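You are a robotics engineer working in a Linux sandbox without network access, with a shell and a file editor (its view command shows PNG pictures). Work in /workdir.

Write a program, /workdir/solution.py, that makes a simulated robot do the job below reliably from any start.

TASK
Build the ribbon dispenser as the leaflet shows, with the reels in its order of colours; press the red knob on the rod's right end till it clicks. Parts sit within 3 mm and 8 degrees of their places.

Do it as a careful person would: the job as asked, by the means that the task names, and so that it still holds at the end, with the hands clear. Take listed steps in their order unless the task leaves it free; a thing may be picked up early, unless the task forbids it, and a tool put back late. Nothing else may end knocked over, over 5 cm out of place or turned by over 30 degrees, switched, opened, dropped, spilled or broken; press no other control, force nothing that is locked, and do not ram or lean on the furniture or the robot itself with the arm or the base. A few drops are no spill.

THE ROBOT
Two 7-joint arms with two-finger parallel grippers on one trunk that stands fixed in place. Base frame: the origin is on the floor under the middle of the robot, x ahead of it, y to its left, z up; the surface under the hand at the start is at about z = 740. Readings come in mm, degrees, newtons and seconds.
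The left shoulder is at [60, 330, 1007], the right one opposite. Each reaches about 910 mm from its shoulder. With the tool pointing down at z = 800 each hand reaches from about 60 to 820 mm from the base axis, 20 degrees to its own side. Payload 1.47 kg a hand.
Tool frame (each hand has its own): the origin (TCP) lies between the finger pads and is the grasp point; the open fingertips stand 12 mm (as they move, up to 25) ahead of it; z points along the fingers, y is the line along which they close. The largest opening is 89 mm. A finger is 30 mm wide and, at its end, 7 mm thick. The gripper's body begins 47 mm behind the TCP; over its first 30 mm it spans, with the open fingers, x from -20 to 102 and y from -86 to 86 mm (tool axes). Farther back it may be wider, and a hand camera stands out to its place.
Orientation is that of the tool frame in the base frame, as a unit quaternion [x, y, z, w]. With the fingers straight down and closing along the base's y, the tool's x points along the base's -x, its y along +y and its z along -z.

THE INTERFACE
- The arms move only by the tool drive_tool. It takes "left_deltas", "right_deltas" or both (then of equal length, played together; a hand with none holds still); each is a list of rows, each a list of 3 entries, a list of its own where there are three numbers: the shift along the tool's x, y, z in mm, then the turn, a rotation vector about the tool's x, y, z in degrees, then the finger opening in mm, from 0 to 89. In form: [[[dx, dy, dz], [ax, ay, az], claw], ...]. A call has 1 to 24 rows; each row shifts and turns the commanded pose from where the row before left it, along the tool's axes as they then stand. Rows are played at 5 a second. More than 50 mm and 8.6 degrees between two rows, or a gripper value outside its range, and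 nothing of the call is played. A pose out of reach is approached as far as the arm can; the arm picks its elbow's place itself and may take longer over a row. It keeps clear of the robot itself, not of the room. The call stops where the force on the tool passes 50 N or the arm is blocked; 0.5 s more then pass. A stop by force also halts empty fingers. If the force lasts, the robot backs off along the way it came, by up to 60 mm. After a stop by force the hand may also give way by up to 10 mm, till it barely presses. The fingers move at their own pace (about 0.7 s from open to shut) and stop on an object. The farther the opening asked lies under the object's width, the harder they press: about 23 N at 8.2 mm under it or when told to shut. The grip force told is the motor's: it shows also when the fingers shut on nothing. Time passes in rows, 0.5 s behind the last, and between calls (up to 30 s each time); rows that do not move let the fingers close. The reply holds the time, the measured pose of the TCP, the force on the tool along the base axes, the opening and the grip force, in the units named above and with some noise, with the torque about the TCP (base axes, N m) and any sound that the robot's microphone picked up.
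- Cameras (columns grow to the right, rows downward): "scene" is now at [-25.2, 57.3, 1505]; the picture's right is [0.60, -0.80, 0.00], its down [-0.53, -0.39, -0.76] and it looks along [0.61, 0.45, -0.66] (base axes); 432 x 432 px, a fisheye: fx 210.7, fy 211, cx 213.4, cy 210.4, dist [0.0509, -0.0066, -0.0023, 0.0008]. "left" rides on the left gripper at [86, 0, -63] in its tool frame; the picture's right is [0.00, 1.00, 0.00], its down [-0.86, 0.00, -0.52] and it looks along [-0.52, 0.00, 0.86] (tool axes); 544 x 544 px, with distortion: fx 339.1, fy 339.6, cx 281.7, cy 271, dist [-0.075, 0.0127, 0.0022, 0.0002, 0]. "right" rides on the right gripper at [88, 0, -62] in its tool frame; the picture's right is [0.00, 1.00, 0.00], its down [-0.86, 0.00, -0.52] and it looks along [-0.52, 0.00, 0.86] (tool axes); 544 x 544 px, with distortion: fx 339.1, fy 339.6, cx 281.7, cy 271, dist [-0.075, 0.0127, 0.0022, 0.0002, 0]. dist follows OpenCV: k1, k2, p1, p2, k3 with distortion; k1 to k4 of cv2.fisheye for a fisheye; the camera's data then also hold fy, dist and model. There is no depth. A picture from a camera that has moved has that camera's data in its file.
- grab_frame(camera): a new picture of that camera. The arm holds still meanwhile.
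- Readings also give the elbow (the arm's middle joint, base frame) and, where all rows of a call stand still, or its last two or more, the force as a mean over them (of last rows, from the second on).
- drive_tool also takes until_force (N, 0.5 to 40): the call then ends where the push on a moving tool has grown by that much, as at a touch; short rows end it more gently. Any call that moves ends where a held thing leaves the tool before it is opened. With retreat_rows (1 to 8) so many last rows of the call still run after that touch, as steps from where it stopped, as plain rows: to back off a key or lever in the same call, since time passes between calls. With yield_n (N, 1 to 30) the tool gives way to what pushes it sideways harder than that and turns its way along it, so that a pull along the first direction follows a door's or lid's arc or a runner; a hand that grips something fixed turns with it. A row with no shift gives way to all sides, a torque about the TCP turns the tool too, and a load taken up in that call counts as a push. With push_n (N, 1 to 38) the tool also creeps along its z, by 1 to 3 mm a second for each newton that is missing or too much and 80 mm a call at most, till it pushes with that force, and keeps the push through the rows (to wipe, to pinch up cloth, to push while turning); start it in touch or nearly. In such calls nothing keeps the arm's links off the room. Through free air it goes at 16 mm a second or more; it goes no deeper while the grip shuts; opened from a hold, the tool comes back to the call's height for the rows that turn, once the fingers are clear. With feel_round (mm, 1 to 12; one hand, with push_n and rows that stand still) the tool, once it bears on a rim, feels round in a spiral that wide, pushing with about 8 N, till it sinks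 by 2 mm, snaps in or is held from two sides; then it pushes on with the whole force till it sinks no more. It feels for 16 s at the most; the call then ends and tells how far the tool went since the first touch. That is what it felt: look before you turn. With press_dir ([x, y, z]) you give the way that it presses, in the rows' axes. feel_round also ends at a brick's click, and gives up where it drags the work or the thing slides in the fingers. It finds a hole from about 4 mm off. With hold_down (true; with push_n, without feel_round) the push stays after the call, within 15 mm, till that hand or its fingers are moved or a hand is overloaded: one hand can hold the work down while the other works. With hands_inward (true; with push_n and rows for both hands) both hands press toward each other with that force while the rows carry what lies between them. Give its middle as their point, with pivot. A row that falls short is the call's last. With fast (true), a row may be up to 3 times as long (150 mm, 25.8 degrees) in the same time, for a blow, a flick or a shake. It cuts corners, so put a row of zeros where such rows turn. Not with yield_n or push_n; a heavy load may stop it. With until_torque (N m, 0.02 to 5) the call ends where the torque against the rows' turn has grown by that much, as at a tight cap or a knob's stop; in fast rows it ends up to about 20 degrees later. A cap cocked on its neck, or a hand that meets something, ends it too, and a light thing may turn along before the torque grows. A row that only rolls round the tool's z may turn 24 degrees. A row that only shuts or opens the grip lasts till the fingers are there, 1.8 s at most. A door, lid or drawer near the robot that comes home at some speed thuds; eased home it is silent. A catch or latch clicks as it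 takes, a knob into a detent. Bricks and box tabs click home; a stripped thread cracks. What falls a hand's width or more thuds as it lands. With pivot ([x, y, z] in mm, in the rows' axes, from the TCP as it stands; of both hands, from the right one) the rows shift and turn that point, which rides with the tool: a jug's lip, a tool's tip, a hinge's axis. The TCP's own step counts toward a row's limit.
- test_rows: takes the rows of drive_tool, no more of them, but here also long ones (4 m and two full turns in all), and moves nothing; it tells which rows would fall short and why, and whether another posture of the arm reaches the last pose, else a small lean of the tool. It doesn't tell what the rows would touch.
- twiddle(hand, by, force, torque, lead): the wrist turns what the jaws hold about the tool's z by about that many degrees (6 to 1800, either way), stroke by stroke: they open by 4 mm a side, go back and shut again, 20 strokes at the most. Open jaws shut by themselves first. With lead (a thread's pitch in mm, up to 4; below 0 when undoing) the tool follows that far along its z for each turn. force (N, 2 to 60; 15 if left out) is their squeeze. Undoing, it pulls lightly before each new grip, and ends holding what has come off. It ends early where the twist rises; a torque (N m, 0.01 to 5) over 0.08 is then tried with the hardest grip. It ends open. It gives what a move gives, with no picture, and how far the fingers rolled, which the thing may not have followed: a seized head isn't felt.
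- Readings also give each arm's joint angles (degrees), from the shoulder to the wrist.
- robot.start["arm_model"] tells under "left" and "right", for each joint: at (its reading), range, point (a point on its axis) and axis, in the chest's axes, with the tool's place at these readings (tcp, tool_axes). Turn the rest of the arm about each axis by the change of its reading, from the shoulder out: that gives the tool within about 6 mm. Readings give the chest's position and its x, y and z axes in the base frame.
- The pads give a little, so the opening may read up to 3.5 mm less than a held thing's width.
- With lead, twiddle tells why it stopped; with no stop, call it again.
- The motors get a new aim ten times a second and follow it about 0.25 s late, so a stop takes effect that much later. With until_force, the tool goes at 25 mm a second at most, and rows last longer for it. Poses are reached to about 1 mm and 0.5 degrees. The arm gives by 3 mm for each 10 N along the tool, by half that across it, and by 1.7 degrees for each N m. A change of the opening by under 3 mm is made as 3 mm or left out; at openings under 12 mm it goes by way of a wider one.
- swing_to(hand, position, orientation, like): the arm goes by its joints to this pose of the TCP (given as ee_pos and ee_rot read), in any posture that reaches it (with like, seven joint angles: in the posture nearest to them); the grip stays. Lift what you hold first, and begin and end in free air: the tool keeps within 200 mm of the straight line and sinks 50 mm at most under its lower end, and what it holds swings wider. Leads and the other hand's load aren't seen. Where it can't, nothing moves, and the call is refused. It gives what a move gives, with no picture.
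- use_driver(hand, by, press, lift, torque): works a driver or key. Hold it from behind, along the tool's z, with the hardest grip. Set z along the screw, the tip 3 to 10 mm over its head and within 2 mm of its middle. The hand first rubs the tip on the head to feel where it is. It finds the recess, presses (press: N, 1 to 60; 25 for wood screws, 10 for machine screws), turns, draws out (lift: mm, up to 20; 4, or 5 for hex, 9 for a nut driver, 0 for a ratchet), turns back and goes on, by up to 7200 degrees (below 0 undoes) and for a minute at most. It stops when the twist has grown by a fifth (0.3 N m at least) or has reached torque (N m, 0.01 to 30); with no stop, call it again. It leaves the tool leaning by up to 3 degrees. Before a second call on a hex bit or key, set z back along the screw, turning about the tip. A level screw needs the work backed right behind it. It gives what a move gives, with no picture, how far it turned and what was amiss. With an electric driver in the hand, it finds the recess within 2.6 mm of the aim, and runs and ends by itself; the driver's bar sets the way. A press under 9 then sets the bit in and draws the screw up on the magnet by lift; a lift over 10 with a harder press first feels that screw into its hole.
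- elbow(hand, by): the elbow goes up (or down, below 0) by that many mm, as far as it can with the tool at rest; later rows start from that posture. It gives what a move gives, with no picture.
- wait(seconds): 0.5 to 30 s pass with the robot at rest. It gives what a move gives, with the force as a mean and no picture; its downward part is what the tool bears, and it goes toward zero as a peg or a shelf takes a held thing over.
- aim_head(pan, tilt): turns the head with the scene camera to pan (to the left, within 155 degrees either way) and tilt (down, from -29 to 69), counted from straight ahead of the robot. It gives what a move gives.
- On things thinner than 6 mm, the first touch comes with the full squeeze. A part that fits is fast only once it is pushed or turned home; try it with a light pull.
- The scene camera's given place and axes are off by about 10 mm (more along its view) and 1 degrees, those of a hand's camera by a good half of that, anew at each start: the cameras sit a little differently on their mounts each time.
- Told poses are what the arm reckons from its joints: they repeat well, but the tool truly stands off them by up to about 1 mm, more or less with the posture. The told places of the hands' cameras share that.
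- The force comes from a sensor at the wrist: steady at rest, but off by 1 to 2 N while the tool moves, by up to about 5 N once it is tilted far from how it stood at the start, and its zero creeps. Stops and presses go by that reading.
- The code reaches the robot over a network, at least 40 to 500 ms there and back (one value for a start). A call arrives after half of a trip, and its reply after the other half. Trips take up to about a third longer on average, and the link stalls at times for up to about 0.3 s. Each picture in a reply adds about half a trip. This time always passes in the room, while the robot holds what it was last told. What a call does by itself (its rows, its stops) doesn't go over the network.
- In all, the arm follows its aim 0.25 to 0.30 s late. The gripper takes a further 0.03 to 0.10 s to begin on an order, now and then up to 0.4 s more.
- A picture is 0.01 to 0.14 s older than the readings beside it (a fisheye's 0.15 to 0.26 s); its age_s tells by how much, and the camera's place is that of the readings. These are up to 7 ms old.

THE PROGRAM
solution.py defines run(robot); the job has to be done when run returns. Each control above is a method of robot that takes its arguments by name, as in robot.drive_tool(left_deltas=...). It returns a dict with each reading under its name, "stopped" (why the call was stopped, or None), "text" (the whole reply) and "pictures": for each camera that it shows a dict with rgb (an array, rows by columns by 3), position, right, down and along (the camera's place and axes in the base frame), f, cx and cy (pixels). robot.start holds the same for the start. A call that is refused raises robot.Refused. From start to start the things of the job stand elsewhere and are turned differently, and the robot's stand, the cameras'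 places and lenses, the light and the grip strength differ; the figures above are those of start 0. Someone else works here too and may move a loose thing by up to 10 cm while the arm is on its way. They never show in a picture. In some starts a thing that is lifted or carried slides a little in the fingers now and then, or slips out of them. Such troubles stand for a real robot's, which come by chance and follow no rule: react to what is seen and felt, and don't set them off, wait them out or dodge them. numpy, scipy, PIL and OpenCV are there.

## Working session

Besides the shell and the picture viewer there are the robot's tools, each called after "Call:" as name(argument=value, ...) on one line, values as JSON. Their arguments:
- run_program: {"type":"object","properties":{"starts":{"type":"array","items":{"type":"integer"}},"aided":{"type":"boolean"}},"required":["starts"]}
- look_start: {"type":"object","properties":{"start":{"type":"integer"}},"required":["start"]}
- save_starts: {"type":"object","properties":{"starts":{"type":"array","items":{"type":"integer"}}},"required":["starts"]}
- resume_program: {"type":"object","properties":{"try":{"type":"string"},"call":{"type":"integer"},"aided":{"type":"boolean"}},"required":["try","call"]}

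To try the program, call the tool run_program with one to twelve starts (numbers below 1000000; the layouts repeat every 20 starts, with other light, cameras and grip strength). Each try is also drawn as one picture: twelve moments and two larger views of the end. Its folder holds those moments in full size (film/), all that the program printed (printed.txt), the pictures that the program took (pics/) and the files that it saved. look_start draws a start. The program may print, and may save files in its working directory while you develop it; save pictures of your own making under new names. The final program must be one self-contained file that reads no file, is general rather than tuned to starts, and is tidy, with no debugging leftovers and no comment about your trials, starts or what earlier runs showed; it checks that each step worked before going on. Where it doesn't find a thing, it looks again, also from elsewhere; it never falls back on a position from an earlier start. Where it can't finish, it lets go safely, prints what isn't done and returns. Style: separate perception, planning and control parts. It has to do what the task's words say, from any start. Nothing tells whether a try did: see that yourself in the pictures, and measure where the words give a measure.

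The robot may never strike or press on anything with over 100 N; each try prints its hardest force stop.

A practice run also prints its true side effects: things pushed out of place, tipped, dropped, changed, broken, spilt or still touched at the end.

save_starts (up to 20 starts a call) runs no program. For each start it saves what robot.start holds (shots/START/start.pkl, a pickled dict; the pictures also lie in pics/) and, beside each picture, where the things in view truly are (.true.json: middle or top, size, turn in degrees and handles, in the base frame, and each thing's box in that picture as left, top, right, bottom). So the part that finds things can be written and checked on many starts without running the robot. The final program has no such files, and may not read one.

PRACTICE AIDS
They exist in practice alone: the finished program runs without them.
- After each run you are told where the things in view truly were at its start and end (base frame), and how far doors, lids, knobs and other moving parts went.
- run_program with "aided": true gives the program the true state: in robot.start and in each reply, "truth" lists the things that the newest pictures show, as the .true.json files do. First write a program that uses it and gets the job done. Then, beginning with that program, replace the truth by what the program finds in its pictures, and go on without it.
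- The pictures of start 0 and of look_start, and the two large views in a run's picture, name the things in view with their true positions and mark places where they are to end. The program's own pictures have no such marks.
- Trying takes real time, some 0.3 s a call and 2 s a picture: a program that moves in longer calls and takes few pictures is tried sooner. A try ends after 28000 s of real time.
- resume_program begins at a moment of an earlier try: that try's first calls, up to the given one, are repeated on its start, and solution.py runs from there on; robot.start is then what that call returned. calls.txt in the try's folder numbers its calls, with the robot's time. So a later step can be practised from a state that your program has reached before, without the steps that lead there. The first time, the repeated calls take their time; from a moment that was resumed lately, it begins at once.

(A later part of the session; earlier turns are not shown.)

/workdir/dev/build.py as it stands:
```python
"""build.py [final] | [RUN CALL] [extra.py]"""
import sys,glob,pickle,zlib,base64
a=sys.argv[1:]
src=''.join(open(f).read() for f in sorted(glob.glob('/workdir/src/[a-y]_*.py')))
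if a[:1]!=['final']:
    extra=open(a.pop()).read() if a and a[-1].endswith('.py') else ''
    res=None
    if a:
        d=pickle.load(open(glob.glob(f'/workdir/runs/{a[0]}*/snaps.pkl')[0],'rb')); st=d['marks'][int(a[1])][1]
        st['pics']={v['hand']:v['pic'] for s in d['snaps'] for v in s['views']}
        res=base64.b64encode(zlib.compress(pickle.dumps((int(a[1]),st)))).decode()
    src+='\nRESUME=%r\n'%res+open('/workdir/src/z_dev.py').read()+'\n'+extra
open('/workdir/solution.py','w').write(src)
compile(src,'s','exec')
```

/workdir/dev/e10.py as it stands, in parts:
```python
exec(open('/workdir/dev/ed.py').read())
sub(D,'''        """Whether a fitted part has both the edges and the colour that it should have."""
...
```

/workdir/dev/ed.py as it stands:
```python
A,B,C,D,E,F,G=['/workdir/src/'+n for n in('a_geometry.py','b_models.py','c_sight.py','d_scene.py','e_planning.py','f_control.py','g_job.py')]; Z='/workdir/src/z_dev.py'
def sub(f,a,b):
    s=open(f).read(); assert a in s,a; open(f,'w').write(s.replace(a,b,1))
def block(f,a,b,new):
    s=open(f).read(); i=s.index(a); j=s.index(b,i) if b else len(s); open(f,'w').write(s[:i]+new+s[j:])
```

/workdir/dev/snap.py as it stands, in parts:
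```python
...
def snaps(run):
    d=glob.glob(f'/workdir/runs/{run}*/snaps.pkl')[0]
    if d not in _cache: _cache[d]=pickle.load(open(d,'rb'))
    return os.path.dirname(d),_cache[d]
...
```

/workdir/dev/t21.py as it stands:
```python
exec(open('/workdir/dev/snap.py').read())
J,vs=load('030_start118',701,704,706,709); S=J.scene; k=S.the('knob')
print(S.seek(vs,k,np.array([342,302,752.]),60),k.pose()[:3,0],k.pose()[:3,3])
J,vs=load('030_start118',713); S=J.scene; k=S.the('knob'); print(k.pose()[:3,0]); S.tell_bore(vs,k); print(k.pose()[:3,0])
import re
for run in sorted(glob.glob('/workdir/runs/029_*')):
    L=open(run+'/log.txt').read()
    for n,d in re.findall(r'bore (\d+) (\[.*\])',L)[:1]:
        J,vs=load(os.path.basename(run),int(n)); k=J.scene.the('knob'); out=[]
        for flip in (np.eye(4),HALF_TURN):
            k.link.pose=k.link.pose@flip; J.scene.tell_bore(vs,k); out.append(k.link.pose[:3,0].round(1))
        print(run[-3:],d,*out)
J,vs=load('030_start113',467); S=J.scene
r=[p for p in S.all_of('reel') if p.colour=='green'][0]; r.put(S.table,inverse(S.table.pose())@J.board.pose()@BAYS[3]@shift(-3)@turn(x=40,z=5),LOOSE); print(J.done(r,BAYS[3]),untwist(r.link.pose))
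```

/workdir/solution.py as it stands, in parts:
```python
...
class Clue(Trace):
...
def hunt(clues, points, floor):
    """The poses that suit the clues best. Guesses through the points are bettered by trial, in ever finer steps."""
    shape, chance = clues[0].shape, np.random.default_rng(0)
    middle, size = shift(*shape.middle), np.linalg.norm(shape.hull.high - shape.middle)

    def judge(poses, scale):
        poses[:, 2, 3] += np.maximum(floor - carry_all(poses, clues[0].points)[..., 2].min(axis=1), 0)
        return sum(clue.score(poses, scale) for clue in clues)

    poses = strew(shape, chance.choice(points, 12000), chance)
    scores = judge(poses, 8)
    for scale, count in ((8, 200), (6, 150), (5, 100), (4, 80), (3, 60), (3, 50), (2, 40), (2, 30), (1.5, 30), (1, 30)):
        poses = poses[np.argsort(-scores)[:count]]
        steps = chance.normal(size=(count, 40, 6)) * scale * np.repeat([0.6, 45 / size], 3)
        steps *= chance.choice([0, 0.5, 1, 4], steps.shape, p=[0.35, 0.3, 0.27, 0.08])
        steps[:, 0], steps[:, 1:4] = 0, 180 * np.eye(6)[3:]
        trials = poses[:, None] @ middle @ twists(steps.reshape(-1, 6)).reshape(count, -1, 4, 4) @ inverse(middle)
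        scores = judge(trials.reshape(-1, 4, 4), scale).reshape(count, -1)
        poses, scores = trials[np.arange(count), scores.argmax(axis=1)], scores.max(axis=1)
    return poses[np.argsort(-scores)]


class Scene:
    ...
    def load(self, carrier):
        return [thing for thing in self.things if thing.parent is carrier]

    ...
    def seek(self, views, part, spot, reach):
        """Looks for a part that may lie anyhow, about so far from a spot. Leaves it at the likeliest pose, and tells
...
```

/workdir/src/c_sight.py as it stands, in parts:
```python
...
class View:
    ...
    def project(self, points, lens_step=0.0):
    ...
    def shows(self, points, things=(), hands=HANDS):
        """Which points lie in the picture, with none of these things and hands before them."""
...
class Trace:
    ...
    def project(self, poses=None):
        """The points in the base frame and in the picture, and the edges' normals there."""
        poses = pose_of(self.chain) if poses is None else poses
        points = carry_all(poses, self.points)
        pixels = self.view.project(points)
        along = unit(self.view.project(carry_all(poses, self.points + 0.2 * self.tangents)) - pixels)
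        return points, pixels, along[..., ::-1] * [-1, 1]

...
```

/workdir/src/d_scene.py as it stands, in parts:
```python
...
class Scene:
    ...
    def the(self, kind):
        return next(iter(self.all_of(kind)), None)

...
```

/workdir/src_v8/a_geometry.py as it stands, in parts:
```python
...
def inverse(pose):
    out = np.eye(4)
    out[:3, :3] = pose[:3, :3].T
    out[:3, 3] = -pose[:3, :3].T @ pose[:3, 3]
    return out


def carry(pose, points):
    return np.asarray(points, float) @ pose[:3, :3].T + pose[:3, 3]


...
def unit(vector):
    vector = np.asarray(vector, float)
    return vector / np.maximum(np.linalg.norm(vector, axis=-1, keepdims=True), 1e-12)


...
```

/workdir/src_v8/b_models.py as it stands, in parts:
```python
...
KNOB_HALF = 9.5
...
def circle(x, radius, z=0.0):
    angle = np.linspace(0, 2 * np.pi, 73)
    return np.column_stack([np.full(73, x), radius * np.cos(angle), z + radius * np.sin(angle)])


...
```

```bash
cd /workdir && python3 - <<'E'
s=open('dev/t21.py').read()
s=s.replace("print(S.seek(","d,D=snaps('030_start118'); S.first_views=load('030_start118',*[v['n'] for x in D['snaps'][:10] for v in x['views']])[1]\nprint(S.seek(",1)
open('dev/t21.py','w').write(s)
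exec(open('/workdir/dev/ed.py').read())
sub(D,"are bettered by trial, in ever finer steps","are bettered at random, in ever finer steps")
sub(D,"        trials = poses[:, None]","        varied = poses[:, None]")
sub(D,"judge(trials.reshape","judge(varied.reshape")
sub(D,"poses, scores = trials[","poses, scores = varied[")
E
OMP_NUM_THREADS=1 python3 dev/t21.py; python3 dev/build.py final; awk 'length>120' solution.py; rm -rf src_v8; cp -r src src_v8; cp solution.py final_v8.py
```

```text
True [-0.1   0.72 -0.69] [342.25 302.03 752.14]
[ 0.1  -0.71  0.69]
[-0.1   0.71 -0.69]
100 [ 1. -0.  0.] [1. 0. 0.] [ 1. -0.  0.]
102 [1. 0. 0.] [ 1. -0.  0.] [ 1. -0.  0.]
103 [ 1. -0.  0.] [1. 0. 0.] [ 1. -0.  0.]
104 [ 1. -0. -0.] [1. 0. 0.] [ 1. -0.  0.]
105 [ 1.  0. -0.] [1. 0. 0.] [ 1. -0.  0.]
106 [ 1. -0. -0.] [1. 0. 0.] [ 1. -0.  0.]
107 [ 1. -0.  0.] [ 1. -0.  0.] [ 1. -0.  0.]
108 [ 1.  0. -0.] [1. 0. 0.] [-1.  0.  0.]
109 [ 1. -0. -0.] [ 1. -0.  0.] [ 1. -0.  0.]
t90 [ 1. -0. -0.] [1. 0. 0.] [ 1. -0.  0.]
t95 [ 1.  0. -0.] [1. 0. 0.] [ 1. -0.  0.]
True [31.  11.  44.  37.5  0.   0. ]
```

```bash
cd /workdir; ls; wc -l src/*.py solution.py; diff -q solution.py final_v8.py; grep -n "def tell_bore" -A45 src/*.py | cut -c1-170; cat dev/t21.py
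```

```text
data
dev
final_v8.py
pics
runs
shots
solution.py
src
src_v1
src_v2
src_v3
src_v4
src_v5
src_v6
src_v7
src_v8
start0
   107 src/a_geometry.py
   278 src/b_models.py
   285 src/c_sight.py
   599 src/d_scene.py
   496 src/e_planning.py
   159 src/f_control.py
   660 src/g_job.py
   121 src/z_dev.py
  2584 solution.py
  5289 total
src/d_scene.py:351:    def tell_bore(views, knob):
src/d_scene.py-352-        """Turns the knob round if the face that it shows best to a camera is not the one that was expected."""
src/d_scene.py-353-        pose = knob.pose(views[0].tools)
src/d_scene.py-354-
src/d_scene.py-355-        def facing(view):
src/d_scene.py-356-            return unit(carry(inverse(pose), view.eye))[0] * (view.shows(carry(pose, knob.shape.core)).mean() > 0.8)
src/d_scene.py-357-
src/d_scene.py-358-        view = max(views, key=lambda view: abs(facing(view)))
src/d_scene.py-359-        if abs(facing(view)) > 0.3:
src/d_scene.py-360-            x = KNOB_HALF * np.sign(facing(view))
src/d_scene.py-361-            middle = view.colours(carry(pose, np.vstack([circle(x, radius)[::6] for radius in (1.5, 3, 4.5)])))[:, 2]
src/d_scene.py-362-            rim = view.colours(carry(pose, circle(x, 6.7)[::6]))[:, 2]
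src/d_scene.py-363-            if (np.percentile(middle, 20) < 0.8 * np.median(rim)) != (x < 0):
src/d_scene.py-364-                knob.put(knob.parent, knob.link.pose @ HALF_TURN, knob.link.spread)
src/d_scene.py-365-
src/d_scene.py-366-    def learn_colours(self, views):
src/d_scene.py-367-        for part in self.all_of("reel", "cheek", "knob"):
src/d_scene.py-368-            colours = self.core_colours(views, part)
src/d_scene.py-369-            hues = colours[is_vivid(colours), 0]
src/d_scene.py-370-            if len(hues):
src/d_scene.py-371-                part.colour = COLOURS[np.bincount(colour_index(hues)).argmax()]
src/d_scene.py-372-
src/d_scene.py-373-    # Keeping track
src/d_scene.py-374-
src/d_scene.py-375-    def has_its_colour(self, views, part):
src/d_scene.py-376-        """Whether a part has the right colour, if the views show enough of it to tell."""
src/d_scene.py-377-        colours = self.core_colours(views, part)
src/d_scene.py-378-        return len(colours) <= 20 or part.kind in ("board", "rod") or suits(colours, part).mean() > 0.25
src/d_scene.py-379-
src/d_scene.py-380-    def confirms(self, views, part, share):
src/d_scene.py-381-        """Whether a fitted part has both the edges and the colour that it should have. A pale one takes on the tint
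src/d_scene.py-382-        of what is near, so very good edges will do for it."""
src/d_scene.py-383-        spare = share - LEAST_AGREEMENT[part.kind]
src/d_scene.py-384-        return spare > 0.25 and not part.colour or spare > 0 and self.has_its_colour(views, part)
src/d_scene.py-385-
src/d_scene.py-386-    def follow(self, views, carrier):
src/d_scene.py-387-        """Fits a carrier and its load anew, if they are still near where they were. Tells whether they are."""
src/d_scene.py-388-        group = [carrier] + self.load(carrier)
src/d_scene.py-389-        before = [thing.link.pose for thing in group]
src/d_scene.py-390-        share, best = 0.45, before
src/d_scene.py-391-        for span in (0.0, 15.0):
src/d_scene.py-392-            for thing, pose in zip(group, before):
src/d_scene.py-393-                thing.link.pose = pose
src/d_scene.py-394-            carrier.put(self.table, before[0], ON_TABLE)
src/d_scene.py-395-            if span:
src/d_scene.py-396-                self.home_in(views, carrier, span)
exec(open('/workdir/dev/snap.py').read())
J,vs=load('030_start118',701,704,706,709); S=J.scene; k=S.the('knob')
d,D=snaps('030_start118'); S.first_views=load('030_start118',*[v['n'] for x in D['snaps'][:10] for v in x['views']])[1]
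print(S.seek(vs,k,np.array([342,302,752.]),60),k.pose()[:3,0],k.pose()[:3,3])
J,vs=load('030_start118',713); S=J.scene; k=S.the('knob'); print(k.pose()[:3,0]); S.tell_bore(vs,k); print(k.pose()[:3,0])
import re
for run in sorted(glob.glob('/workdir/runs/029_*')):
    L=open(run+'/log.txt').read()
    for n,d in re.findall(r'bore (\d+) (\[.*\])',L)[:1]:
        J,vs=load(os.path.basename(run),int(n)); k=J.scene.the('knob'); out=[]
        for flip in (np.eye(4),HALF_TURN):
            k.link.pose=k.link.pose@flip; J.scene.tell_bore(vs,k); out.append(k.link.pose[:3,0].round(1))
        print(run[-3:],d,*out)
J,vs=load('030_start113',467); S=J.scene
r=[p for p in S.all_of('reel') if p.colour=='green'][0]; r.put(S.table,inverse(S.table.pose())@J.board.pose()@BAYS[3]@shift(-3)@turn(x=40,z=5),LOOSE); print(J.done(r,BAYS[3]),untwist(r.link.pose))
```

```bash
cd /workdir; grep -n bore runs/029_start108/log.txt | cut -c1-220; grep -n "def shows" -A28 src/*.py | cut -c1-170; grep -n "tell_bore" src/*.py
```

```text
425:[399 746] bore 399 [ 1.  0. -0.]
src/c_sight.py:130:    def shows(self, points, things=(), hands=HANDS):
src/c_sight.py-131-        """Which points lie in the picture, with none of these things and hands before them."""
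src/c_sight.py-132-        pixels, eye = self.project(points), self.eye
src/c_sight.py-133-        seen = np.all((pixels > 4) & (pixels < np.array(self.rgb.shape[1::-1]) - 5), axis=1)
src/c_sight.py-134-        for hand in hands:
src/c_sight.py-135-            boxes = hand_boxes(self.openings[hand])
src/c_sight.py-136-            for box in boxes[:-2] if hand == self.hand else boxes:
src/c_sight.py-137-                seen[seen] = ~box.at(pose_of(self.tools[hand]), 0.7).hides(points[seen], eye)
src/c_sight.py-138-        for thing in things:
src/c_sight.py-139-            back = inverse(thing.pose(self.tools))
src/c_sight.py-140-            seen[seen] = ~thing.shape.hides(carry(back, points[seen]), carry(back, eye))
src/c_sight.py-141-        return seen
src/c_sight.py-142-
src/c_sight.py-143-    def colours(self, points):
src/c_sight.py-144-        """Hue (degrees), saturation and brightness (0 to 1) where the points appear."""
src/c_sight.py-145-        return hsv(pick(self.balanced, self.project(points).reshape(-1, 1, 2)))[:, 0]
src/c_sight.py-146-
src/c_sight.py-147-    def flatten(self, points):
src/c_sight.py-148-        """The picture laid on a grid of points, and where on it something is seen."""
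src/c_sight.py-149-        coarse = points[::3, ::3]
src/c_sight.py-150-        seen = self.shows(coarse.reshape(-1, 3)).reshape(coarse.shape[:2]).astype(np.uint8)
src/c_sight.py-151-        seen = cv2.resize(cv2.erode(seen, np.ones((3, 3))), points.shape[1::-1], interpolation=cv2.INTER_NEAREST)
src/c_sight.py-152-        return pick(self.balanced, self.project(points)), seen > 0
src/c_sight.py-153-
src/c_sight.py-154-
src/c_sight.py-155-class Trace:
src/c_sight.py-156-    """The edge points of a thing that a view ought to show."""
src/c_sight.py-157-
src/c_sight.py-158-    def __init__(self, view, thing, others):
src/d_scene.py:351:    def tell_bore(views, knob):
src/d_scene.py:564:            self.tell_bore(self.best_views(views, part, 4), part)
src/g_job.py:261:                    scene.tell_bore([self.latest[hand]], part)
src/z_dev.py:80:_tb = Scene.tell_bore
src/z_dev.py:82:Scene.tell_bore = staticmethod(_tell)
```

```bash
cd /workdir; cat src/g_job.py
```

```text
# ---------------------------------------------------------------------------
# The job
# ---------------------------------------------------------------------------

ATTEMPTS = 5
MISHAPS = 25
ASIDES = (0, 0, -25, 25, 0)                     # by how much a look is turned aside from try to try
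HOVER = 70.0                                    # how far back a hand stops to look before it grips
TOOL_SLACK = (0.5, 0.5, 0.5, 0.12, 0.12, 0.12)  # how far a tool may stand off its reading
SURVEY = [("left", (520, 230), 440, 12, 17), ("right", (520, -120), 440, -3, 17),
          ("left", (680, 260), 440, 15, 30), ("right", (680, -60), 400, 0, 30),
          ("left", (600, 520), 440, 25, 25), ("right", (450, -260), 300, -70, 15),
          ("left", (450, 330), 330, 60, 15), ("right", (450, 20), 320, -25, 15),
          ("right", (450, -200), 330, -40, 15), ("left", (480, 100), 280, 35, 25)]
PLATES = (("cheek", 5), ("cheek", 0), ("divider", 1), ("divider", 2), ("divider", 3), ("divider", 4))
ON_BOARD = {"reel": (1.5, 0.7, 0.5, 0, 2, 2), "divider": (0.5, 0.5, 0.5, 0.7, 2, 1),
            "cheek": (0.5, 0.5, 0.5, 0.7, 2, 1), "rod": (3, 0.7, 0.7, 0, 0.4, 0.4),
            "knob": (3, 0.7, 0.7, 0, 2, 2), "bar": (2, 0.7, 0.7, 0, 0.4, 0.4)}
# From a part's place on the board: where it waits to be gauged, from how far to the side it is watched there, the
# height from which it is lowered, and the shifts by which it is tried till it goes in.
PLATE_APPROACH = ((0, 0, 46), 70, 12.5, ((0, 0), (0, -0.7), (0, 0.7), (0.6, 0), (-0.6, 0), (0, -1.4), (0, 1.4),
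                                         (0.7, 0.7), (-0.7, -0.7), (0.7, -0.7), (-0.7, 0.7)))
APPROACH = {"cheek": PLATE_APPROACH, "divider": PLATE_APPROACH,
            "reel": ((0, 0, 51), 0, 45, ((0, 0), (1.2, 0), (-1.2, 0), (2.4, 0), (-2.4, 0))),
            "bar": ((0, -22, 45), 88, 13, ((0, 0), (0, -0.7), (0, 0.7), (0, -1.4), (0, 1.4)))}
OFFSETS = ((0, 0), (0, 0), (1.2, 0), (-1.2, 0), (0, 1.2), (0, -1.2))    # by which the rod and the knob are tried
# What it costs if this hand places a kind of part, and what handing a part on costs.
HANDEDNESS = {"cheek": {"right": 0, "left": 15}, "divider": {"right": 0, "left": 15}, "reel": {"left": 0, "right": 15},
              "rod": {"left": 0}, "knob": {"right": 0}, "bar": {"left": 0, "right": 0}}
HANDING_ON = 28
BOARD_FRONT = Box([-92, -45, BOARD_TOP], [92, 0, BOARD_TOP]).lattice(15.0)
# Shut fingers behind the rod's head and behind the knob.
BACKSTOP = holds((-ROD_HALF - FINGER_HALF, 0, 0), (14,), 0, (0,))[0][1]
PUSHER = holds((KNOB_HALF + FINGER_HALF, 0, 0), (14,), 0, (180,))[0][1]


class Trouble(Exception):
    """Something that the robot can't put right."""


class Stuck(Trouble):
    """A hand finds no way to a pose."""

    def __init__(self, hand):
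        super().__init__(f"the {hand} hand can't get to where it is needed")
        self.hand = hand


class Lost(Exception):
    """A part is not where it ought to be, or can't be got there as it is held."""

    def __init__(self, part):
        super().__init__(f"the {part.kind} is astray")
        self.part = part


class Job:
    def __init__(self, robot):
        self.arms, self.scene = Arms(robot), Scene()
        self.planner = Planner(self.scene, self.arms)
        self.tools, self.latest, self.hold = {}, {}, {}
        self.order, self.site, self.clicked, self.shoves = None, None, False, 0

    @property
    def board(self):
        return self.scene.the("board")

    # Moving and looking

    def travel(self, hand, goal, opening, anyhow=False):
        """Takes a hand to the goal if the way is clear and in reach, or else anyhow. Tells whether it got there."""
        poses, short = self.planner.route(hand, goal, opening)
        if not poses or not anyhow and (short > 0 or not self.arms.can_play(hand, poses)):
            return False
        self.arms.claw[hand] = opening
        amiss = self.arms.play(hand, poses + poses[-1:])
        if amiss:
            self.arms.glide(hand, [raised(self.arms.aim[hand], 30)])
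        self.arms.raise_elbow(hand)
        return not amiss

    def get_to(self, hand, goal, opening):
        """The same, but the other hand makes room if it has to."""
        if self.travel(hand, goal, opening):
            return True
        self.retire(OTHER[hand], goal)
        return self.travel(hand, goal, opening, anyhow=True)

    def move(self, hand, goal, opening=None):
        """The same, and if need be by way of its place of rest."""
        for attempt in range(3):
            if self.get_to(hand, goal, self.arms.claw[hand] if opening is None else opening):
                return
            if attempt < 2:
                self.retire(hand)
        raise Stuck(hand)

    def retire(self, hand, *others):
        """Takes a hand out of the way of the other, and of these poses that it is to go to."""
        arms, rest = self.arms, self.planner.rest(hand, [self.arms.aim[OTHER[hand]], *others])
        arms.play(hand, self.planner.route(hand, rest, arms.claw[hand])[0])
        arms.raise_elbow(hand)
        if arms.awry(hand):
            arms.glide(hand, [raised(arms.aim[hand], rest[2, 3] + 30 - arms.aim[hand][2, 3])])
            if arms.aim[hand][2, 3] > rest[2, 3] - 30:
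                arms.swing(hand, raised(rest, 30))

    def stand(self):
        """The chains of links that lead to the tools as they now stand."""
        for hand in HANDS:
            if hand not in self.tools or sum(apart(self.tools[hand][0].pose, self.arms.pose(hand))) > 0.4:
                self.tools[hand] = [Link(self.arms.pose(hand)), Link(np.eye(4), TOOL_SLACK)]
        return dict(self.tools)

    def look(self, *hands):
        openings = {hand: self.arms.width(hand) for hand in HANDS}
        for hand in hands:
            self.latest[hand] = View(self.arms.picture(hand), hand, self.scene.mounts[hand], self.scene.lenses[hand],
                                     self.stand(), openings)
        return [self.latest[hand] for hand in hands]

    def watch(self, hand, points, yaw, pitch, distance=260):
        """Looks at the points, toward about this yaw."""
        wishes = [(abs(a) / 15 + abs(b) / 10 + c / 30, distance + c, yaw + a, pitch + b)
                  for a in range(-45, 46, 15) for b in (-20, -10, 0, 8) for c in (0, 30, 60, 100)]
        for tool in itertools.islice(self.planner.vantages(hand, self.latest[hand], points, wishes), 15):
            if self.travel(hand, tool, OPEN):
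                break
        return self.look(hand)

    def watch_board(self, hand, points, yaw, pitch):
        """The same, with the points and the yaw given in the board's frame."""
        return self.watch(hand, carry(self.board.pose(), points), yaw + yaw_of(self.board.pose()), pitch)

    def look_round(self, spot):
        """Looks at a spot on the table from four sides."""
        spot = np.r_[spot[:2], self.scene.height]
        points, views = spot + Box([-60, -60, 0], [60, 60, 0]).lattice(30.0), []
        for hand in HANDS:
            self.retire(OTHER[hand])
            for side in (130, 55):
                views += self.watch(hand, points, bearing(hand, shift(*spot)) + SIDE[hand] * side, 28, 280)
        return views

    def look_over(self, aside=(0, 0), hands=HANDS):
        """Looks over the whole table."""
        views = []
        for hand, spot, *where in SURVEY:
            if hand in hands:
                self.get_to(hand, looking_at([*np.add(spot, aside), self.scene.height], *where), OPEN)
                views += self.look(hand)
        return views

    def survey(self):
        """Finds the cameras' places, the things, and the order of the colours; if need be from other places."""
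        for aside in ((0, 0), (35, -45), (-30, 45)):
            missing = self.scene.take_stock(self.look_over(aside))
            self.order = None if missing else self.scene.read_order()
            if self.order:
                return
        raise Trouble(f"the {missing} is not to be seen" if missing else "the leaflet can't be read")

    def search(self, carrier):
        """Looks over the table for the board or a holder that is no longer where it was. Tells whether it is found."""
        spot, views = carrier.pose()[:3, 3], []
        free = [hand for hand in HANDS if not self.planner.held_by(hand)]
        hand = max(free, key=lambda hand: SIDE[hand] * spot[1])
        self.retire(OTHER[hand])
        for side in (0, 70, -70, None):
            if side is None:
                views += self.look_over(hands=free)
            else:
                toward = bearing(hand, shift(*spot)) + SIDE[hand] * 25
                self.get_to(hand, looking_at(spot + [0, side, 0], 380, toward, 18), OPEN)
                views += self.look(hand)
            if self.scene.find(views, carrier.kind):
                if self.scene.follow(self.scene.best_views(views, carrier, 3), carrier):
                    return True
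        if carrier is self.board:
            raise Trouble("the board is not to be seen")
        return False

    def recover(self, part):
        """Finds a thing that has fallen or is not where it was thought to be. If it is still held, it is set down."""
        scene = self.scene
        if part.parent in HANDS:
            self.set_down(part.parent)
        spot = last_seen = carry(part.pose(), part.shape.middle)
        part.put(scene.table, shift(*spot[:2]) @ turn(z=yaw_of(part.pose())), ON_TABLE)
        if part is self.board:
            return self.search(part)
        for attempt in range(4):
            views = self.look_round(spot)
            self.check_carriers(views, spot)
            if scene.seek(views, part, spot, 60):
                return
            if attempt % 2 == 0:
                scene.seek(views + self.look_over((30 * attempt, 0)), part, last_seen, 220)
            spot = carry(part.pose(), part.shape.middle)
        raise Trouble(f"the {part.kind} is not to be seen")

    def check_carriers(self, views, spot):
        """Makes sure of where the board and the holders near a spot stand."""
        for carrier in self.scene.all_of("board", *SEATS):
            near = carrier.shape.hull.at(carrier.pose()).gap(np.r_[spot[:2], self.scene.height]) < 50
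            if near and not self.scene.follow(self.scene.best_views(views, carrier, 2), carrier):
                self.search(carrier)

    # Taking and putting

    def take(self, hand, part, choose):
        """Grips a thing and lifts it. choose gives the grip, the turn of the thing and the hold on it."""
        arms = self.arms
        for attempt in range(ATTEMPTS):
            grip, way, hold = choose()
            if grip is None:
                raise Lost(part) if attempt else Trouble(f"the {part.kind} lies where it can't be gripped")
            tool = part.pose() @ way @ hold
            if self.reach(hand, part, way @ hold, grip.opening, wary=attempt % 2 == 0):
                start, unladen = arms.aim[hand], arms.force(hand)[2]
                if arms.grip(hand, grip.width):
                    seat = part.parent, part.link.pose, part.link.spread
                    part.put(hand, inverse(hold), grip.play)
                    self.hold[hand] = hold
                    if self.draw_out(hand, unladen - grip.weight):
                        if part is not self.board:
                            arms.glide(hand, [raised(arms.aim[hand], 16)], step=8)
                        self.planner.balked.clear()
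                        return grip
                    arms.glide(hand, [start], step=3)
                    part.put(*seat)
                arms.set_claw(hand, grip.opening)
                arms.glide(hand, [backed(arms.aim[hand], 50)])
            if attempt or part.parent is self.scene.table:
                self.planner.balked.append(tool)
        raise Lost(part)

    def reach(self, hand, part, hold, opening, wary):
        """Brings the open fingers to a hold on a thing, looking on the way whether it stays. Tells whether it got
        there. If it is not wary, it goes on also where the fingers keep it from seeing the thing."""
        arms, scene = self.arms, self.scene
        carrier = part if part is self.board else part.parent
        seated = carrier in scene.things
        tool = part.pose(self.stand()) @ hold
        try:
            self.move(hand, backed(tool, HOVER), OPEN)
        except Stuck:
            return False
        for back, leeway in ((self.planner.standoff(part, hold, opening), 12), (3, 5), (0, 3)):
            views, planned, first = self.look(*(HANDS if part.in_hand() else [hand])), tool, back > 3
            if seated and not scene.follow(views, carrier) and first:
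                if self.search(carrier):
                    return False
                raise Lost(part)
            if part.in_hand() and first:
                scene.swung(views, part)
            if scene.sees(views, part):
                if part.kind == "knob" and first:
                    scene.tell_bore([self.latest[hand]], part)
                tool = part.pose(self.stand()) @ hold
            elif first and not part.in_hand():
                raise Lost(part)
            elif first or wary:
                break
            if np.dot(apart(tool, planned), (1, 0.4)) > leeway:
                break
            arms.claw[hand] = opening
            if back:
                blocked = arms.feel(hand, backed(tool, back), step=10)
            else:
                arms.trim(hand, tool, -3 * tool[:3, 2], within=0.5)
                blocked = arms.feel(hand, tool)
                if not blocked:
                    return True
            if blocked:
                break
        arms.glide(hand, [backed(planned, HOVER)])
        return False

    def hand_on(self, giver, opening, part, handovers):
        """Passes a part to the other hand, which takes it as it is needed for its place."""
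        arms, taker, grip = self.arms, OTHER[giver], GRIPS[part.kind]
        for attempt, rank in enumerate((0, 0, 1, 2, 3, 4)):
            meetings = self.planner.meetings(giver, opening, part, handovers)
            if len(meetings) <= rank:
                break
            tool, way, hold = meetings[rank]
            self.retire(taker)
            if not (self.get_to(giver, tool, 0)
                    and self.travel(taker, backed(tool @ part.link.pose @ way @ hold, HOVER), OPEN)
                    and self.reach(taker, part, way @ hold, grip.opening, wary=attempt < 2)):
                continue
            if arms.grip(taker, grip.width):
                part.put(taker, inverse(hold), grip.play)
                self.hold[taker] = hold
                arms.set_claw(giver, opening)
                arms.glide(giver, [backed(arms.aim[giver], 60)], step=12)
                return self.retire(giver)
            arms.set_claw(taker, grip.opening)
            arms.glide(taker, [backed(arms.aim[taker], HOVER)])
        raise Lost(part)

    def shove(self, part):
        """Wipes a part that lies too near to something into the open."""
< truncated lines 307-368 >
...is seen where it was put."""
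        views, place = self.look(hand), part.link.mean
        for yaw in (70, 110, None):
            if not self.scene.follow(views, self.board):
                self.search(self.board)
            elif self.scene.sees(views, part) and self.in_place(part, place):
                return
            if yaw:
                self.retire(OTHER[hand])
                views = self.watch_board(hand, carry(place, part.shape.core), yaw, 35)
        raise Lost(part)

    def in_place(self, part, place):
        """Whether a part is within 3 mm and 8 degrees of a place. Along the rod, the plates keep a reel near enough;
        and till the click, rod and knob may stand out a little."""
        along = 5 if part.kind == "reel" else 14 if part.kind in ("rod", "knob") and not self.clicked else 3
        for way in GRIPS[part.kind].ways:
            miss = untwist(inverse(self.board.pose() @ place @ way) @ part.pose())
            if np.linalg.norm(miss[:3] / [along, 3, 3]) < 1 and np.linalg.norm(miss[3:]) < 8:
                return True
        return False

    def done(self, part, place):
        """Whether a part is on the board at this place. One that has fallen into it counts."""
        if part.parent is self.scene.table and self.in_place(part, place):
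            seen = inverse(self.board.pose()) @ part.pose()
            nearest = min(place @ GRIPS[part.kind].ways, key=lambda pose: apart(pose, seen)[1])
            part.put(self.board, nearest, ON_BOARD[part.kind])
        return part.parent is self.board and apart(part.link.pose, place)[0] < PITCH / 2

    def board_stays(self, hand, before):
        """Tells from a new picture whether the board still stands where it did."""
        return self.scene.follow(self.look(hand), self.board) and apart(before, self.board.pose())[0] < 3.5

    def set_board(self):
        """Turns the board's front to the robot, at a site that leaves room for both hands."""
        board, grip, planner = self.board, GRIPS["board"], self.planner
        if self.site is not None and sum(apart(self.site, board.pose())) < 20:
            return
        site = self.site = planner.site()
        if sum(apart(site, board.pose())) < 1:
            return
        body, boxes = hand_skin(grip.opening), planner.fixtures([board])
        hand, hold = min(((hand, hold) for hand in HANDS for _, hold in grip.holds), key=lambda option: sum(
            planner.best_way(option[0], pose, grip.ways, option[1], body, boxes)[0] for pose in (board.pose(), site)))
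        self.take(hand, board, lambda: (grip, np.eye(4), hold))
        self.move(hand, raised(site, 20) @ hold)
        self.arms.feel(hand, raised(site, -4) @ hold, force=4, step=4)
        self.let_go(hand, board, self.scene.table, inverse(self.scene.table.pose()) @ site, ON_TABLE)
        self.move(hand, backed(site @ hold, HOVER + 30), OPEN)
        if not self.scene.follow(self.look(hand), board):
            self.search(board)

    def fetch(self, part, place):
        """Gets a part into a hand, by way of the other if need be. Returns the hand, and the place as it suits that."""
        planner, hands = self.planner, HANDEDNESS[part.kind]
        for hand in filter(self.arms.awry, HANDS):
            self.retire(hand)
        if part.parent.kind in SEATS:
            self.scene.reseat(part.parent)

        @functools.cache
        def handovers(taker):
            return planner.handovers(taker, part, place) if taker in hands and part.kind != "knob" else []

        def grasp(hand, direct, bound=HOPELESS):
            if direct:
                return planner.direct(hand, part, place, bound)
            return planner.rescue(hand, part, handovers(OTHER[hand]), bound)

        plans = sorted([(price, hand, True) for hand, price in hands.items()]
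                       + [(HANDING_ON + hands.get(OTHER[hand], 40) / 5, hand, False) for hand in HANDS])
        least, (extra, hand, direct) = HOPELESS, plans[0]
        for price, *how in plans:
            if price < least:
                cost, grip, _, _ = grasp(*how, least - price)
                if grip:
                    least, extra, (hand, direct) = price + cost, price, how
        if least - extra > CRAMPED and part.parent is self.scene.table and self.shoves < 5:
            self.shove(part)
            raise Lost(part)
        self.shoves = 0
        grip = self.take(hand, part, lambda: grasp(hand, direct)[1:])
        if not direct:
            self.hand_on(hand, grip.release, part, handovers(OTHER[hand]))
            hand = OTHER[hand]
        return hand, place @ planner.place_way(hand, part, place, self.hold[hand])[1]

    def lower_in(self, part, place):
        """Takes a part and lowers it into its place on the board."""
        waiting, side, gate, offsets = APPROACH[part.kind]
        hand, place = self.fetch(part, place)
        waiting = shift(*waiting) @ place
        points = np.vstack([carry(waiting, part.shape.core[:60]), carry(place, part.shape.core[:20])])
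        for aside in ASIDES:
            tool_for = self.bring(hand, part, waiting, points, 90 + side * SIDE[hand] + aside)
            before = self.board.pose()
            tools = [tool_for(shift(x + self.leaning(part, place), y) @ place) for x, y in offsets]
            self.arms.feel(hand, tool_for(waiting))
            if self.peck(hand, tools, gate) and self.board_stays(OTHER[hand], before):
                self.let_go(hand, part, self.board, place, ON_BOARD[part.kind])
                return self.confirm(OTHER[hand], part)
            self.arms.glide(hand, [raised(self.arms.aim[hand], gate), raised(tool_for(waiting), 20)], step=8)
        raise Lost(part)

    def peck(self, hand, tools, gate):
        """Comes gently down to each of these poses in turn, from the gate's height. Tells whether one was reached."""
        for tool in tools:
            self.arms.feel(hand, raised(tool, gate), raised(tool, -3), step=3.5)
            short = self.arms.pose(hand)[2, 3] - tool[2, 3]
            if short < 2 or short > gate:
                return short < 2
        return False

    def leaning(self, part, place):
        """How far along the board the tops of the plates on both sides of a reel's place lean."""
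        tops = [carry(plate.link.pose, [0, 0, 50])[0] - place[0, 3] for plate in self.scene.load(self.board)
                if plate.kind in ("cheek", "divider") and abs(plate.link.pose[0, 3] - place[0, 3]) < PITCH]
        return np.clip(np.mean(tops), -1.2, 1.2) if part.kind == "reel" else 0.0

    # The steps of the leaflet

    def set_plates(self):
        """Sets the cheeks, then the dividers. While the board's middle is free, it can be put back if it was moved."""
        for kind, slot in PLATES:
            if not any(self.done(part, SLOTS[slot]) for part in self.scene.all_of(kind)):
                if len(self.scene.load(self.board)) < 3:
                    self.set_board()
                spare = [part for part in self.scene.all_of(kind) if part.parent is not self.board]
                self.lower_in(min(spare, key=lambda part: (part.parent is not self.scene.table, part.pose()[0, 3])),
                              SLOTS[slot])

    def set_reels(self):
        for reel, bay in zip(self.order, BAYS):
            if not self.done(reel, bay):
                self.lower_in(reel, bay)

    def thread_rod(self):
        """Pushes the rod in from the left while the other hand watches that the board stays."""
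        arms, rod = self.arms, self.scene.the("rod")
        if self.done(rod, ROD_PLACE):
            return
        self.inspect()
        place, shaft = self.fetch(rod, ROD_PLACE)[1], ROD_HALF - ROD_NECK
        waiting = shift(-shaft - 12) @ place
        points = carry(waiting, np.linspace(0, 100, 30)[:, None] * [1, 0, 0] + [0, 0, 5])
        for y, z in OFFSETS:
            tool_for, target = self.bring("left", rod, waiting, points, 90), shift(0, y, z) @ place
            tip, along = carry(rod.link.pose, [ROD_HALF, 0, 0]), self.board.pose()[:3, 0]
            arms.feel("left", tool_for(waiting))
            arms.trim("left", tool_for(shift(-shaft - 3) @ target), -3 * along, 0.5, tip)
            self.watch_board("right", BOARD_FRONT, 90, 50)
            if self.push_rod([tool_for(shift(-out) @ target) for out in (163, 132, 101, 70, 39, 8, 0)]):
                out = (tool_for(target) - arms.pose("left"))[:3, 3] @ along
                self.let_go("left", rod, self.board, shift(-out) @ place, ON_BOARD["rod"])
                return self.confirm("right", rod)
            arms.glide("left", [tool_for(waiting)], step=8)
        raise Lost(rod)

    def push_rod(self, strokes):
        """Goes from pose to pose, each a plate farther. Tells whether the rod went in and not the board along."""
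        self.scene.follow(self.look("right"), self.board)
        start = self.board.pose()
        for tool in strokes[:-1]:
            self.arms.feel("left", tool, step=6)
            if not self.board_stays("right", start) or apart(tool, self.arms.pose("left"))[0] > 3:
                return False
        for _ in range(3):
            self.arms.feel("left", strokes[-1], force=3, step=3)
            if apart(strokes[-1], self.arms.pose("left"))[0] < 2.5:
                break
        return True

    def set_knob(self):
        """Slides the knob over the rod's tip, while the other hand's shut fingers back the rod's head."""
        arms, rod, knob = self.arms, self.scene.the("rod"), self.scene.the("knob")
        if self.done(knob, KNOB_PLACE):
            return
        place = self.fetch(knob, KNOB_PLACE)[1]
        waiting = shift(50, 0, 10) @ place
        points = carry(waiting, circle(-KNOB_HALF - 1, 8)[::4])
        for y, z in OFFSETS:
            tool_for = self.bring("right", knob, waiting, points, 30)
            tip = carry(rod.link.pose, [ROD_HALF, 0, 0])
            target = shift(0, y + tip[1] - place[1, 3], z + tip[2] - place[2, 3]) @ place
            arms.feel("right", tool_for(shift(24) @ target))
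            self.close_in("left", ROD_PLACE @ BACKSTOP)
            arms.trim("right", tool_for(shift(18) @ target), 3 * self.board.pose()[:3, 0], 0.6)
            arms.feel("right", tool_for(shift(2.5) @ target), force=6, step=2)
            if apart(tool_for(target), arms.pose("right"))[0] < 6:
                arms.set_claw("right", GRIPS["knob"].release)
                knob.put(self.board, shift(2) @ place, ON_BOARD["knob"])
                arms.glide("right", [tool_for(shift(32) @ place)], step=10)
                return
            arms.glide("right", [tool_for(shift(30) @ target)], step=5)
            self.draw_back("left")
        raise Lost(knob)

    def close_in(self, hand, pose):
        """Brings the shut fingers from outside to a pose at the board's end."""
        tool, outside = (self.board.pose() @ shift(-SIDE[hand] * out) @ pose for out in (0, 12))
        if sum(apart(outside, self.arms.aim[hand])) > 30:
            self.move(hand, raised(outside, 45), 0)
        self.arms.set_claw(hand, 0)
        self.arms.feel(hand, outside, tool, force=6, step=4)

    def draw_back(self, hand):
        outside = shift(*-SIDE[hand] * 10 * self.board.pose()[:3, 0]) @ self.arms.aim[hand]
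        self.arms.glide(hand, [outside, raised(outside, 50)], step=12)

    def press_knob(self):
        """Presses the knob home between the shut fingers of both hands, till it clicks."""
        knob = self.scene.the("knob")
        for _ in range(3):
            if self.clicked:
                return
            snaps = self.arms.snaps
            self.close_in("left", ROD_PLACE @ BACKSTOP)
            self.close_in("right", shift(2) @ KNOB_PLACE @ PUSHER)
            self.arms.squeeze()
            self.clicked = self.arms.snaps > snaps
            for hand in HANDS:
                self.draw_back(hand)
            knob.put(self.board, KNOB_PLACE, ON_BOARD["knob"])
            self.watch_board("right", carry(KNOB_PLACE, knob.shape.core), 110, 35)
            self.confirm("right", knob)
        if not self.clicked:
            raise Trouble("the knob does not click")

    def set_bar(self):
        if not self.done(self.scene.the("bar"), BAR_PLACE):
            self.lower_in(self.scene.the("bar"), BAR_PLACE)

    def inspect(self):
        """Looks at the dispenser from both sides, and makes sure that each part is in its place."""
        scene, views, parts = self.scene, [], self.scene.load(self.board)
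        for hand in HANDS:
            self.retire(OTHER[hand])
            views += self.watch_board(hand, BOARD_FRONT + 30 * UP, 90 + SIDE[hand] * 35, 40)
        if not scene.follow(views, self.board):
            self.search(self.board)
        for part in parts:
            place = min(ALL_PLACES[part.kind], key=lambda place: apart(place, part.link.pose)[0])
            if not self.in_place(part, place) or part.colour and not scene.has_its_colour(views, part):
                if self.clicked and part.kind != "bar":
                    raise Trouble(f"a {part.kind} is not in its place")
                raise Lost(part)

    # The whole

    def build(self):
        """Goes through the steps. After a mishap the lost thing is sought, and what is left is taken up again."""
        self.survey()
        lost = None
        for _ in range(MISHAPS):
            try:
                if lost:
                    self.recover(lost)
                for step in (self.set_plates, self.set_reels, self.thread_rod, self.set_knob, self.press_knob,
                             self.set_bar, self.inspect):
                    step()
                return
            except (Slipped, Stuck) as mishap:
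                lost, reason = self.planner.held_by(mishap.hand) or self.planner.held_by(OTHER[mishap.hand]), mishap
            except Lost as mishap:
                lost, reason = mishap.part, mishap
        raise Trouble(f"too much has gone wrong, and now {reason}")

    def leave(self):
        """Sets down what the hands still hold, and takes them out of the way."""
        for step, hands in ((self.set_down, filter(self.planner.held_by, HANDS)), (self.retire, HANDS)):
            for hand in hands:
                with contextlib.suppress(Slipped, self.arms.robot.Refused):
                    step(hand)

    def undone(self):
        """Words for what is not yet on the board."""
        if not self.order:
            return ["everything"]
        wanted = {kind: len(places) for kind, places in ALL_PLACES.items()}
        for part in self.scene.load(self.board):
            wanted[part.kind] -= 1
        words = [f"{count} x {kind}" for kind, count in wanted.items() if count]
        return words if self.clicked else words + ["the knob's click"]


def run(robot):
    job = Job(robot)
    try:
        job.build()
    except Exception as trouble:
        print(f"Stopped: {trouble}. Not done: {', '.join(job.undone()) or 'nothing else'}.")
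    job.leave()
```

```bash
cd /workdir; cat dev/snap.py; cat > dev/t22.py <<'E'
exec(open('/workdir/dev/snap.py').read())
J,vs=load('029_start108',399); k=J.scene.the('knob')
for v in vs:
    pose=k.pose(v.tools)
    print(v.hand, unit(carry(inverse(pose), v.eye)), v.shows(carry(pose,k.shape.core)).mean(), len(k.shape.core), v.project(carry(pose,k.shape.core)).mean(0), v.openings)
    x=KNOB_HALF*np.sign(unit(carry(inverse(pose), v.eye))[0])
    print(v.shows(carry(pose,np.vstack([circle(x,r)[::6] for r in (1.5,3,4.5,6.7)]))).mean())
    from PIL import Image
    Image.fromarray(v.rgb).save('/workdir/pics/a.png')
E
OMP_NUM_THREADS=1 python3 dev/t22.py; sed -n 415,432p runs/029_start108/log.txt | cut -c1-200
```

```text
exec(open('/workdir/dev/lib.py').read())
_z=open('/workdir/src/z_dev.py').read()
exec(_z[_z.index('def restore'):_z.index('class Rec')])
class Fake:
    def __init__(s,r): s.start=r
_cache={}
def snaps(run):
    d=glob.glob(f'/workdir/runs/{run}*/snaps.pkl')[0]
    if d not in _cache: _cache[d]=pickle.load(open(d,'rb'))
    return os.path.dirname(d),_cache[d]
def picfile(d,D,n):
    ns=[v['n'] for s in D['snaps'] for v in s['views']]
    fs=sorted((f for f in glob.glob(d+'/pics/*.png') if 'scene' not in f),key=lambda f:int(os.path.basename(f).split('_')[0]))
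    return fs[len(fs)-len(ns)+ns.index(n)]
def load(run,*calls):
    """Job in the state of the last of these looks, with their views."""
    d,D=snaps(run); sn=[s for s in D['snaps'] if any(v['n'] in calls for v in s['views'])]
    st=sn[-1]['state']; J=Job(Fake(st['reading'])); restore(J,st); views=[]; made={}
    for s in sn:
        for v in s['views']:
            if v['n'] not in calls: continue
            rgb=np.array(Image.open(picfile(d,D,v['n'])).convert('RGB'))
            tools={h:made.setdefault((h,c[0].tobytes()),[Link(c[0]),Link(np.eye(4),TOOL_SLACK)]) for h,c in v['tools'].items()}
            w=View(dict(v['pic'],rgb=rgb),v['hand'],J.scene.mounts[v['hand']],J.scene.lenses[v['hand']],tools,v['openings']); w.n=v['n']; views.append(w); J.latest[w.hand]=w
    J.truth=sn[-1]['truth']
    return J,views
def show(J,views,things=None,centre=None,r=130,sc=3,cols=None,out='/workdir/pics/a.png',raw=False):
    S=J.scene; tr=traces_of(views,things or S.things,S.things); ims=[]
    for v in views:
        for t in ([[],tr] if raw else [tr]):
            im=draw(v,t,sc,rot=False)
            if centre is not None:
                c=np.clip(v.project(np.array([centre]))[0],r,544-r).astype(int); im=im[(c[1]-r)*sc:(c[1]+r)*sc,(c[0]-r)*sc:(c[0]+r)*sc]
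            ims.append(im[::-1,::-1])
    tile(ims,cols or min(len(ims),2),out)
right [ 0.54 -0.02  0.84] 1.0 300 [272.15 273.36] {'left': 36.1, 'right': 88.9}
1.0
[393 732]   l 3  p [566.2  48.8 789.2] e [-0.2  0.   0.2  0.2  0.1  0. ] F [-0.07  0.26 -0.38] w 36.1 
[394 734]   l 6  p [566.6  49.2 838.9] e [ 0.4  0.5 -0.2  0.1  0.   0. ] F [-0.1  0.3 -0.5] w 36.1 
[395 734] follow [395] board True [540.  -48.5 739.7] yaw -99.3 moved [-0.03  0.06 -0.02] agree 0.66 slack [-0.29 -0.   -0.82  0.01 -0.15 -0.  ]
[395 734] sees [395] rod True [ 1.42 -0.38 -0.59 -0.   -0.32  0.22] agree 0.51
[395 734] == fetch knob real 2107 cpu 147
[395 734] grasp right knob direct cost 12.3 tilt 0 w 22 29 hold [  8.  -0.  16.   0.   0. 180.]
[395 734] grasp right knob direct cost 12.3 tilt 0 w 22 29 hold [  8.  -0.  16.   0.   0. 180.]
[398 746]   r 38  p [338.9 -56.2 844.2] e [ 0.   0.6 -0.5  0.2 -0.1  0.3] F [ 0.   -0.37 -0.65] w 88.9 
[399 746] follow [399] rod holder True [339.4 -50.  739.7] yaw -91.6 moved [1.2  0.31 0.11] agree 0.68 slack [-0.   -0.   -0.57  0.02 -0.    0.  ]
[399 746] sees [399] knob True [-0.19  0.35  0.    0.    0.19  0.23] agree 0.65
[399 746] bore 399 [ 1.  0. -0.]
[400 750]   r 6 {'until_force': 4.0} p [338.9 -57.9 800.2] e [-0.7  0.1 -0.2  0.1  0.1  0.1] F [-0.1 -0.3 -0.3] w 28.4 
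[401 750] follow [401] rod holder True [338.9 -50.  739.7] yaw -91.6 moved [-0.02 -0.54 -0.03] agree 0.61 slack [-0.   -0.   -0.69  0.01  0.02 -0.  ]
[401 750] sees [401] knob True [ 0.04  0.47 -0.01 -0.    0.07 -0.17] agree 0.54
[402 753]   r 4 {'until_force': 4.0} p [339.  -57.9 777.4] e [-0.1  0.1 -0.2  0.1 -0.  -0.3] F [-0.1 -0.3 -0.6] w 28.4 
[403 753] follow [403] rod holder True [338.8 -49.4 739.7] yaw -91.7 moved [-0.55 -0.07 -0.08] agree 0.54 slack [-0.   -0.   -0.85  0.    0.02 -0.  ]
[403 753] sees [403] knob True [ 0.27  0.54 -0.02 -0.   -0.11  0.61] agree 0.23
[404 755]   r 2 {'until_force': 4.0} p [339.4 -58.  774.6] e [ 0.2 -0.3 -0.1 -0.2 -0.2 -0.2] F [-0.1 -0.7 -0.5] w 28.4 
```

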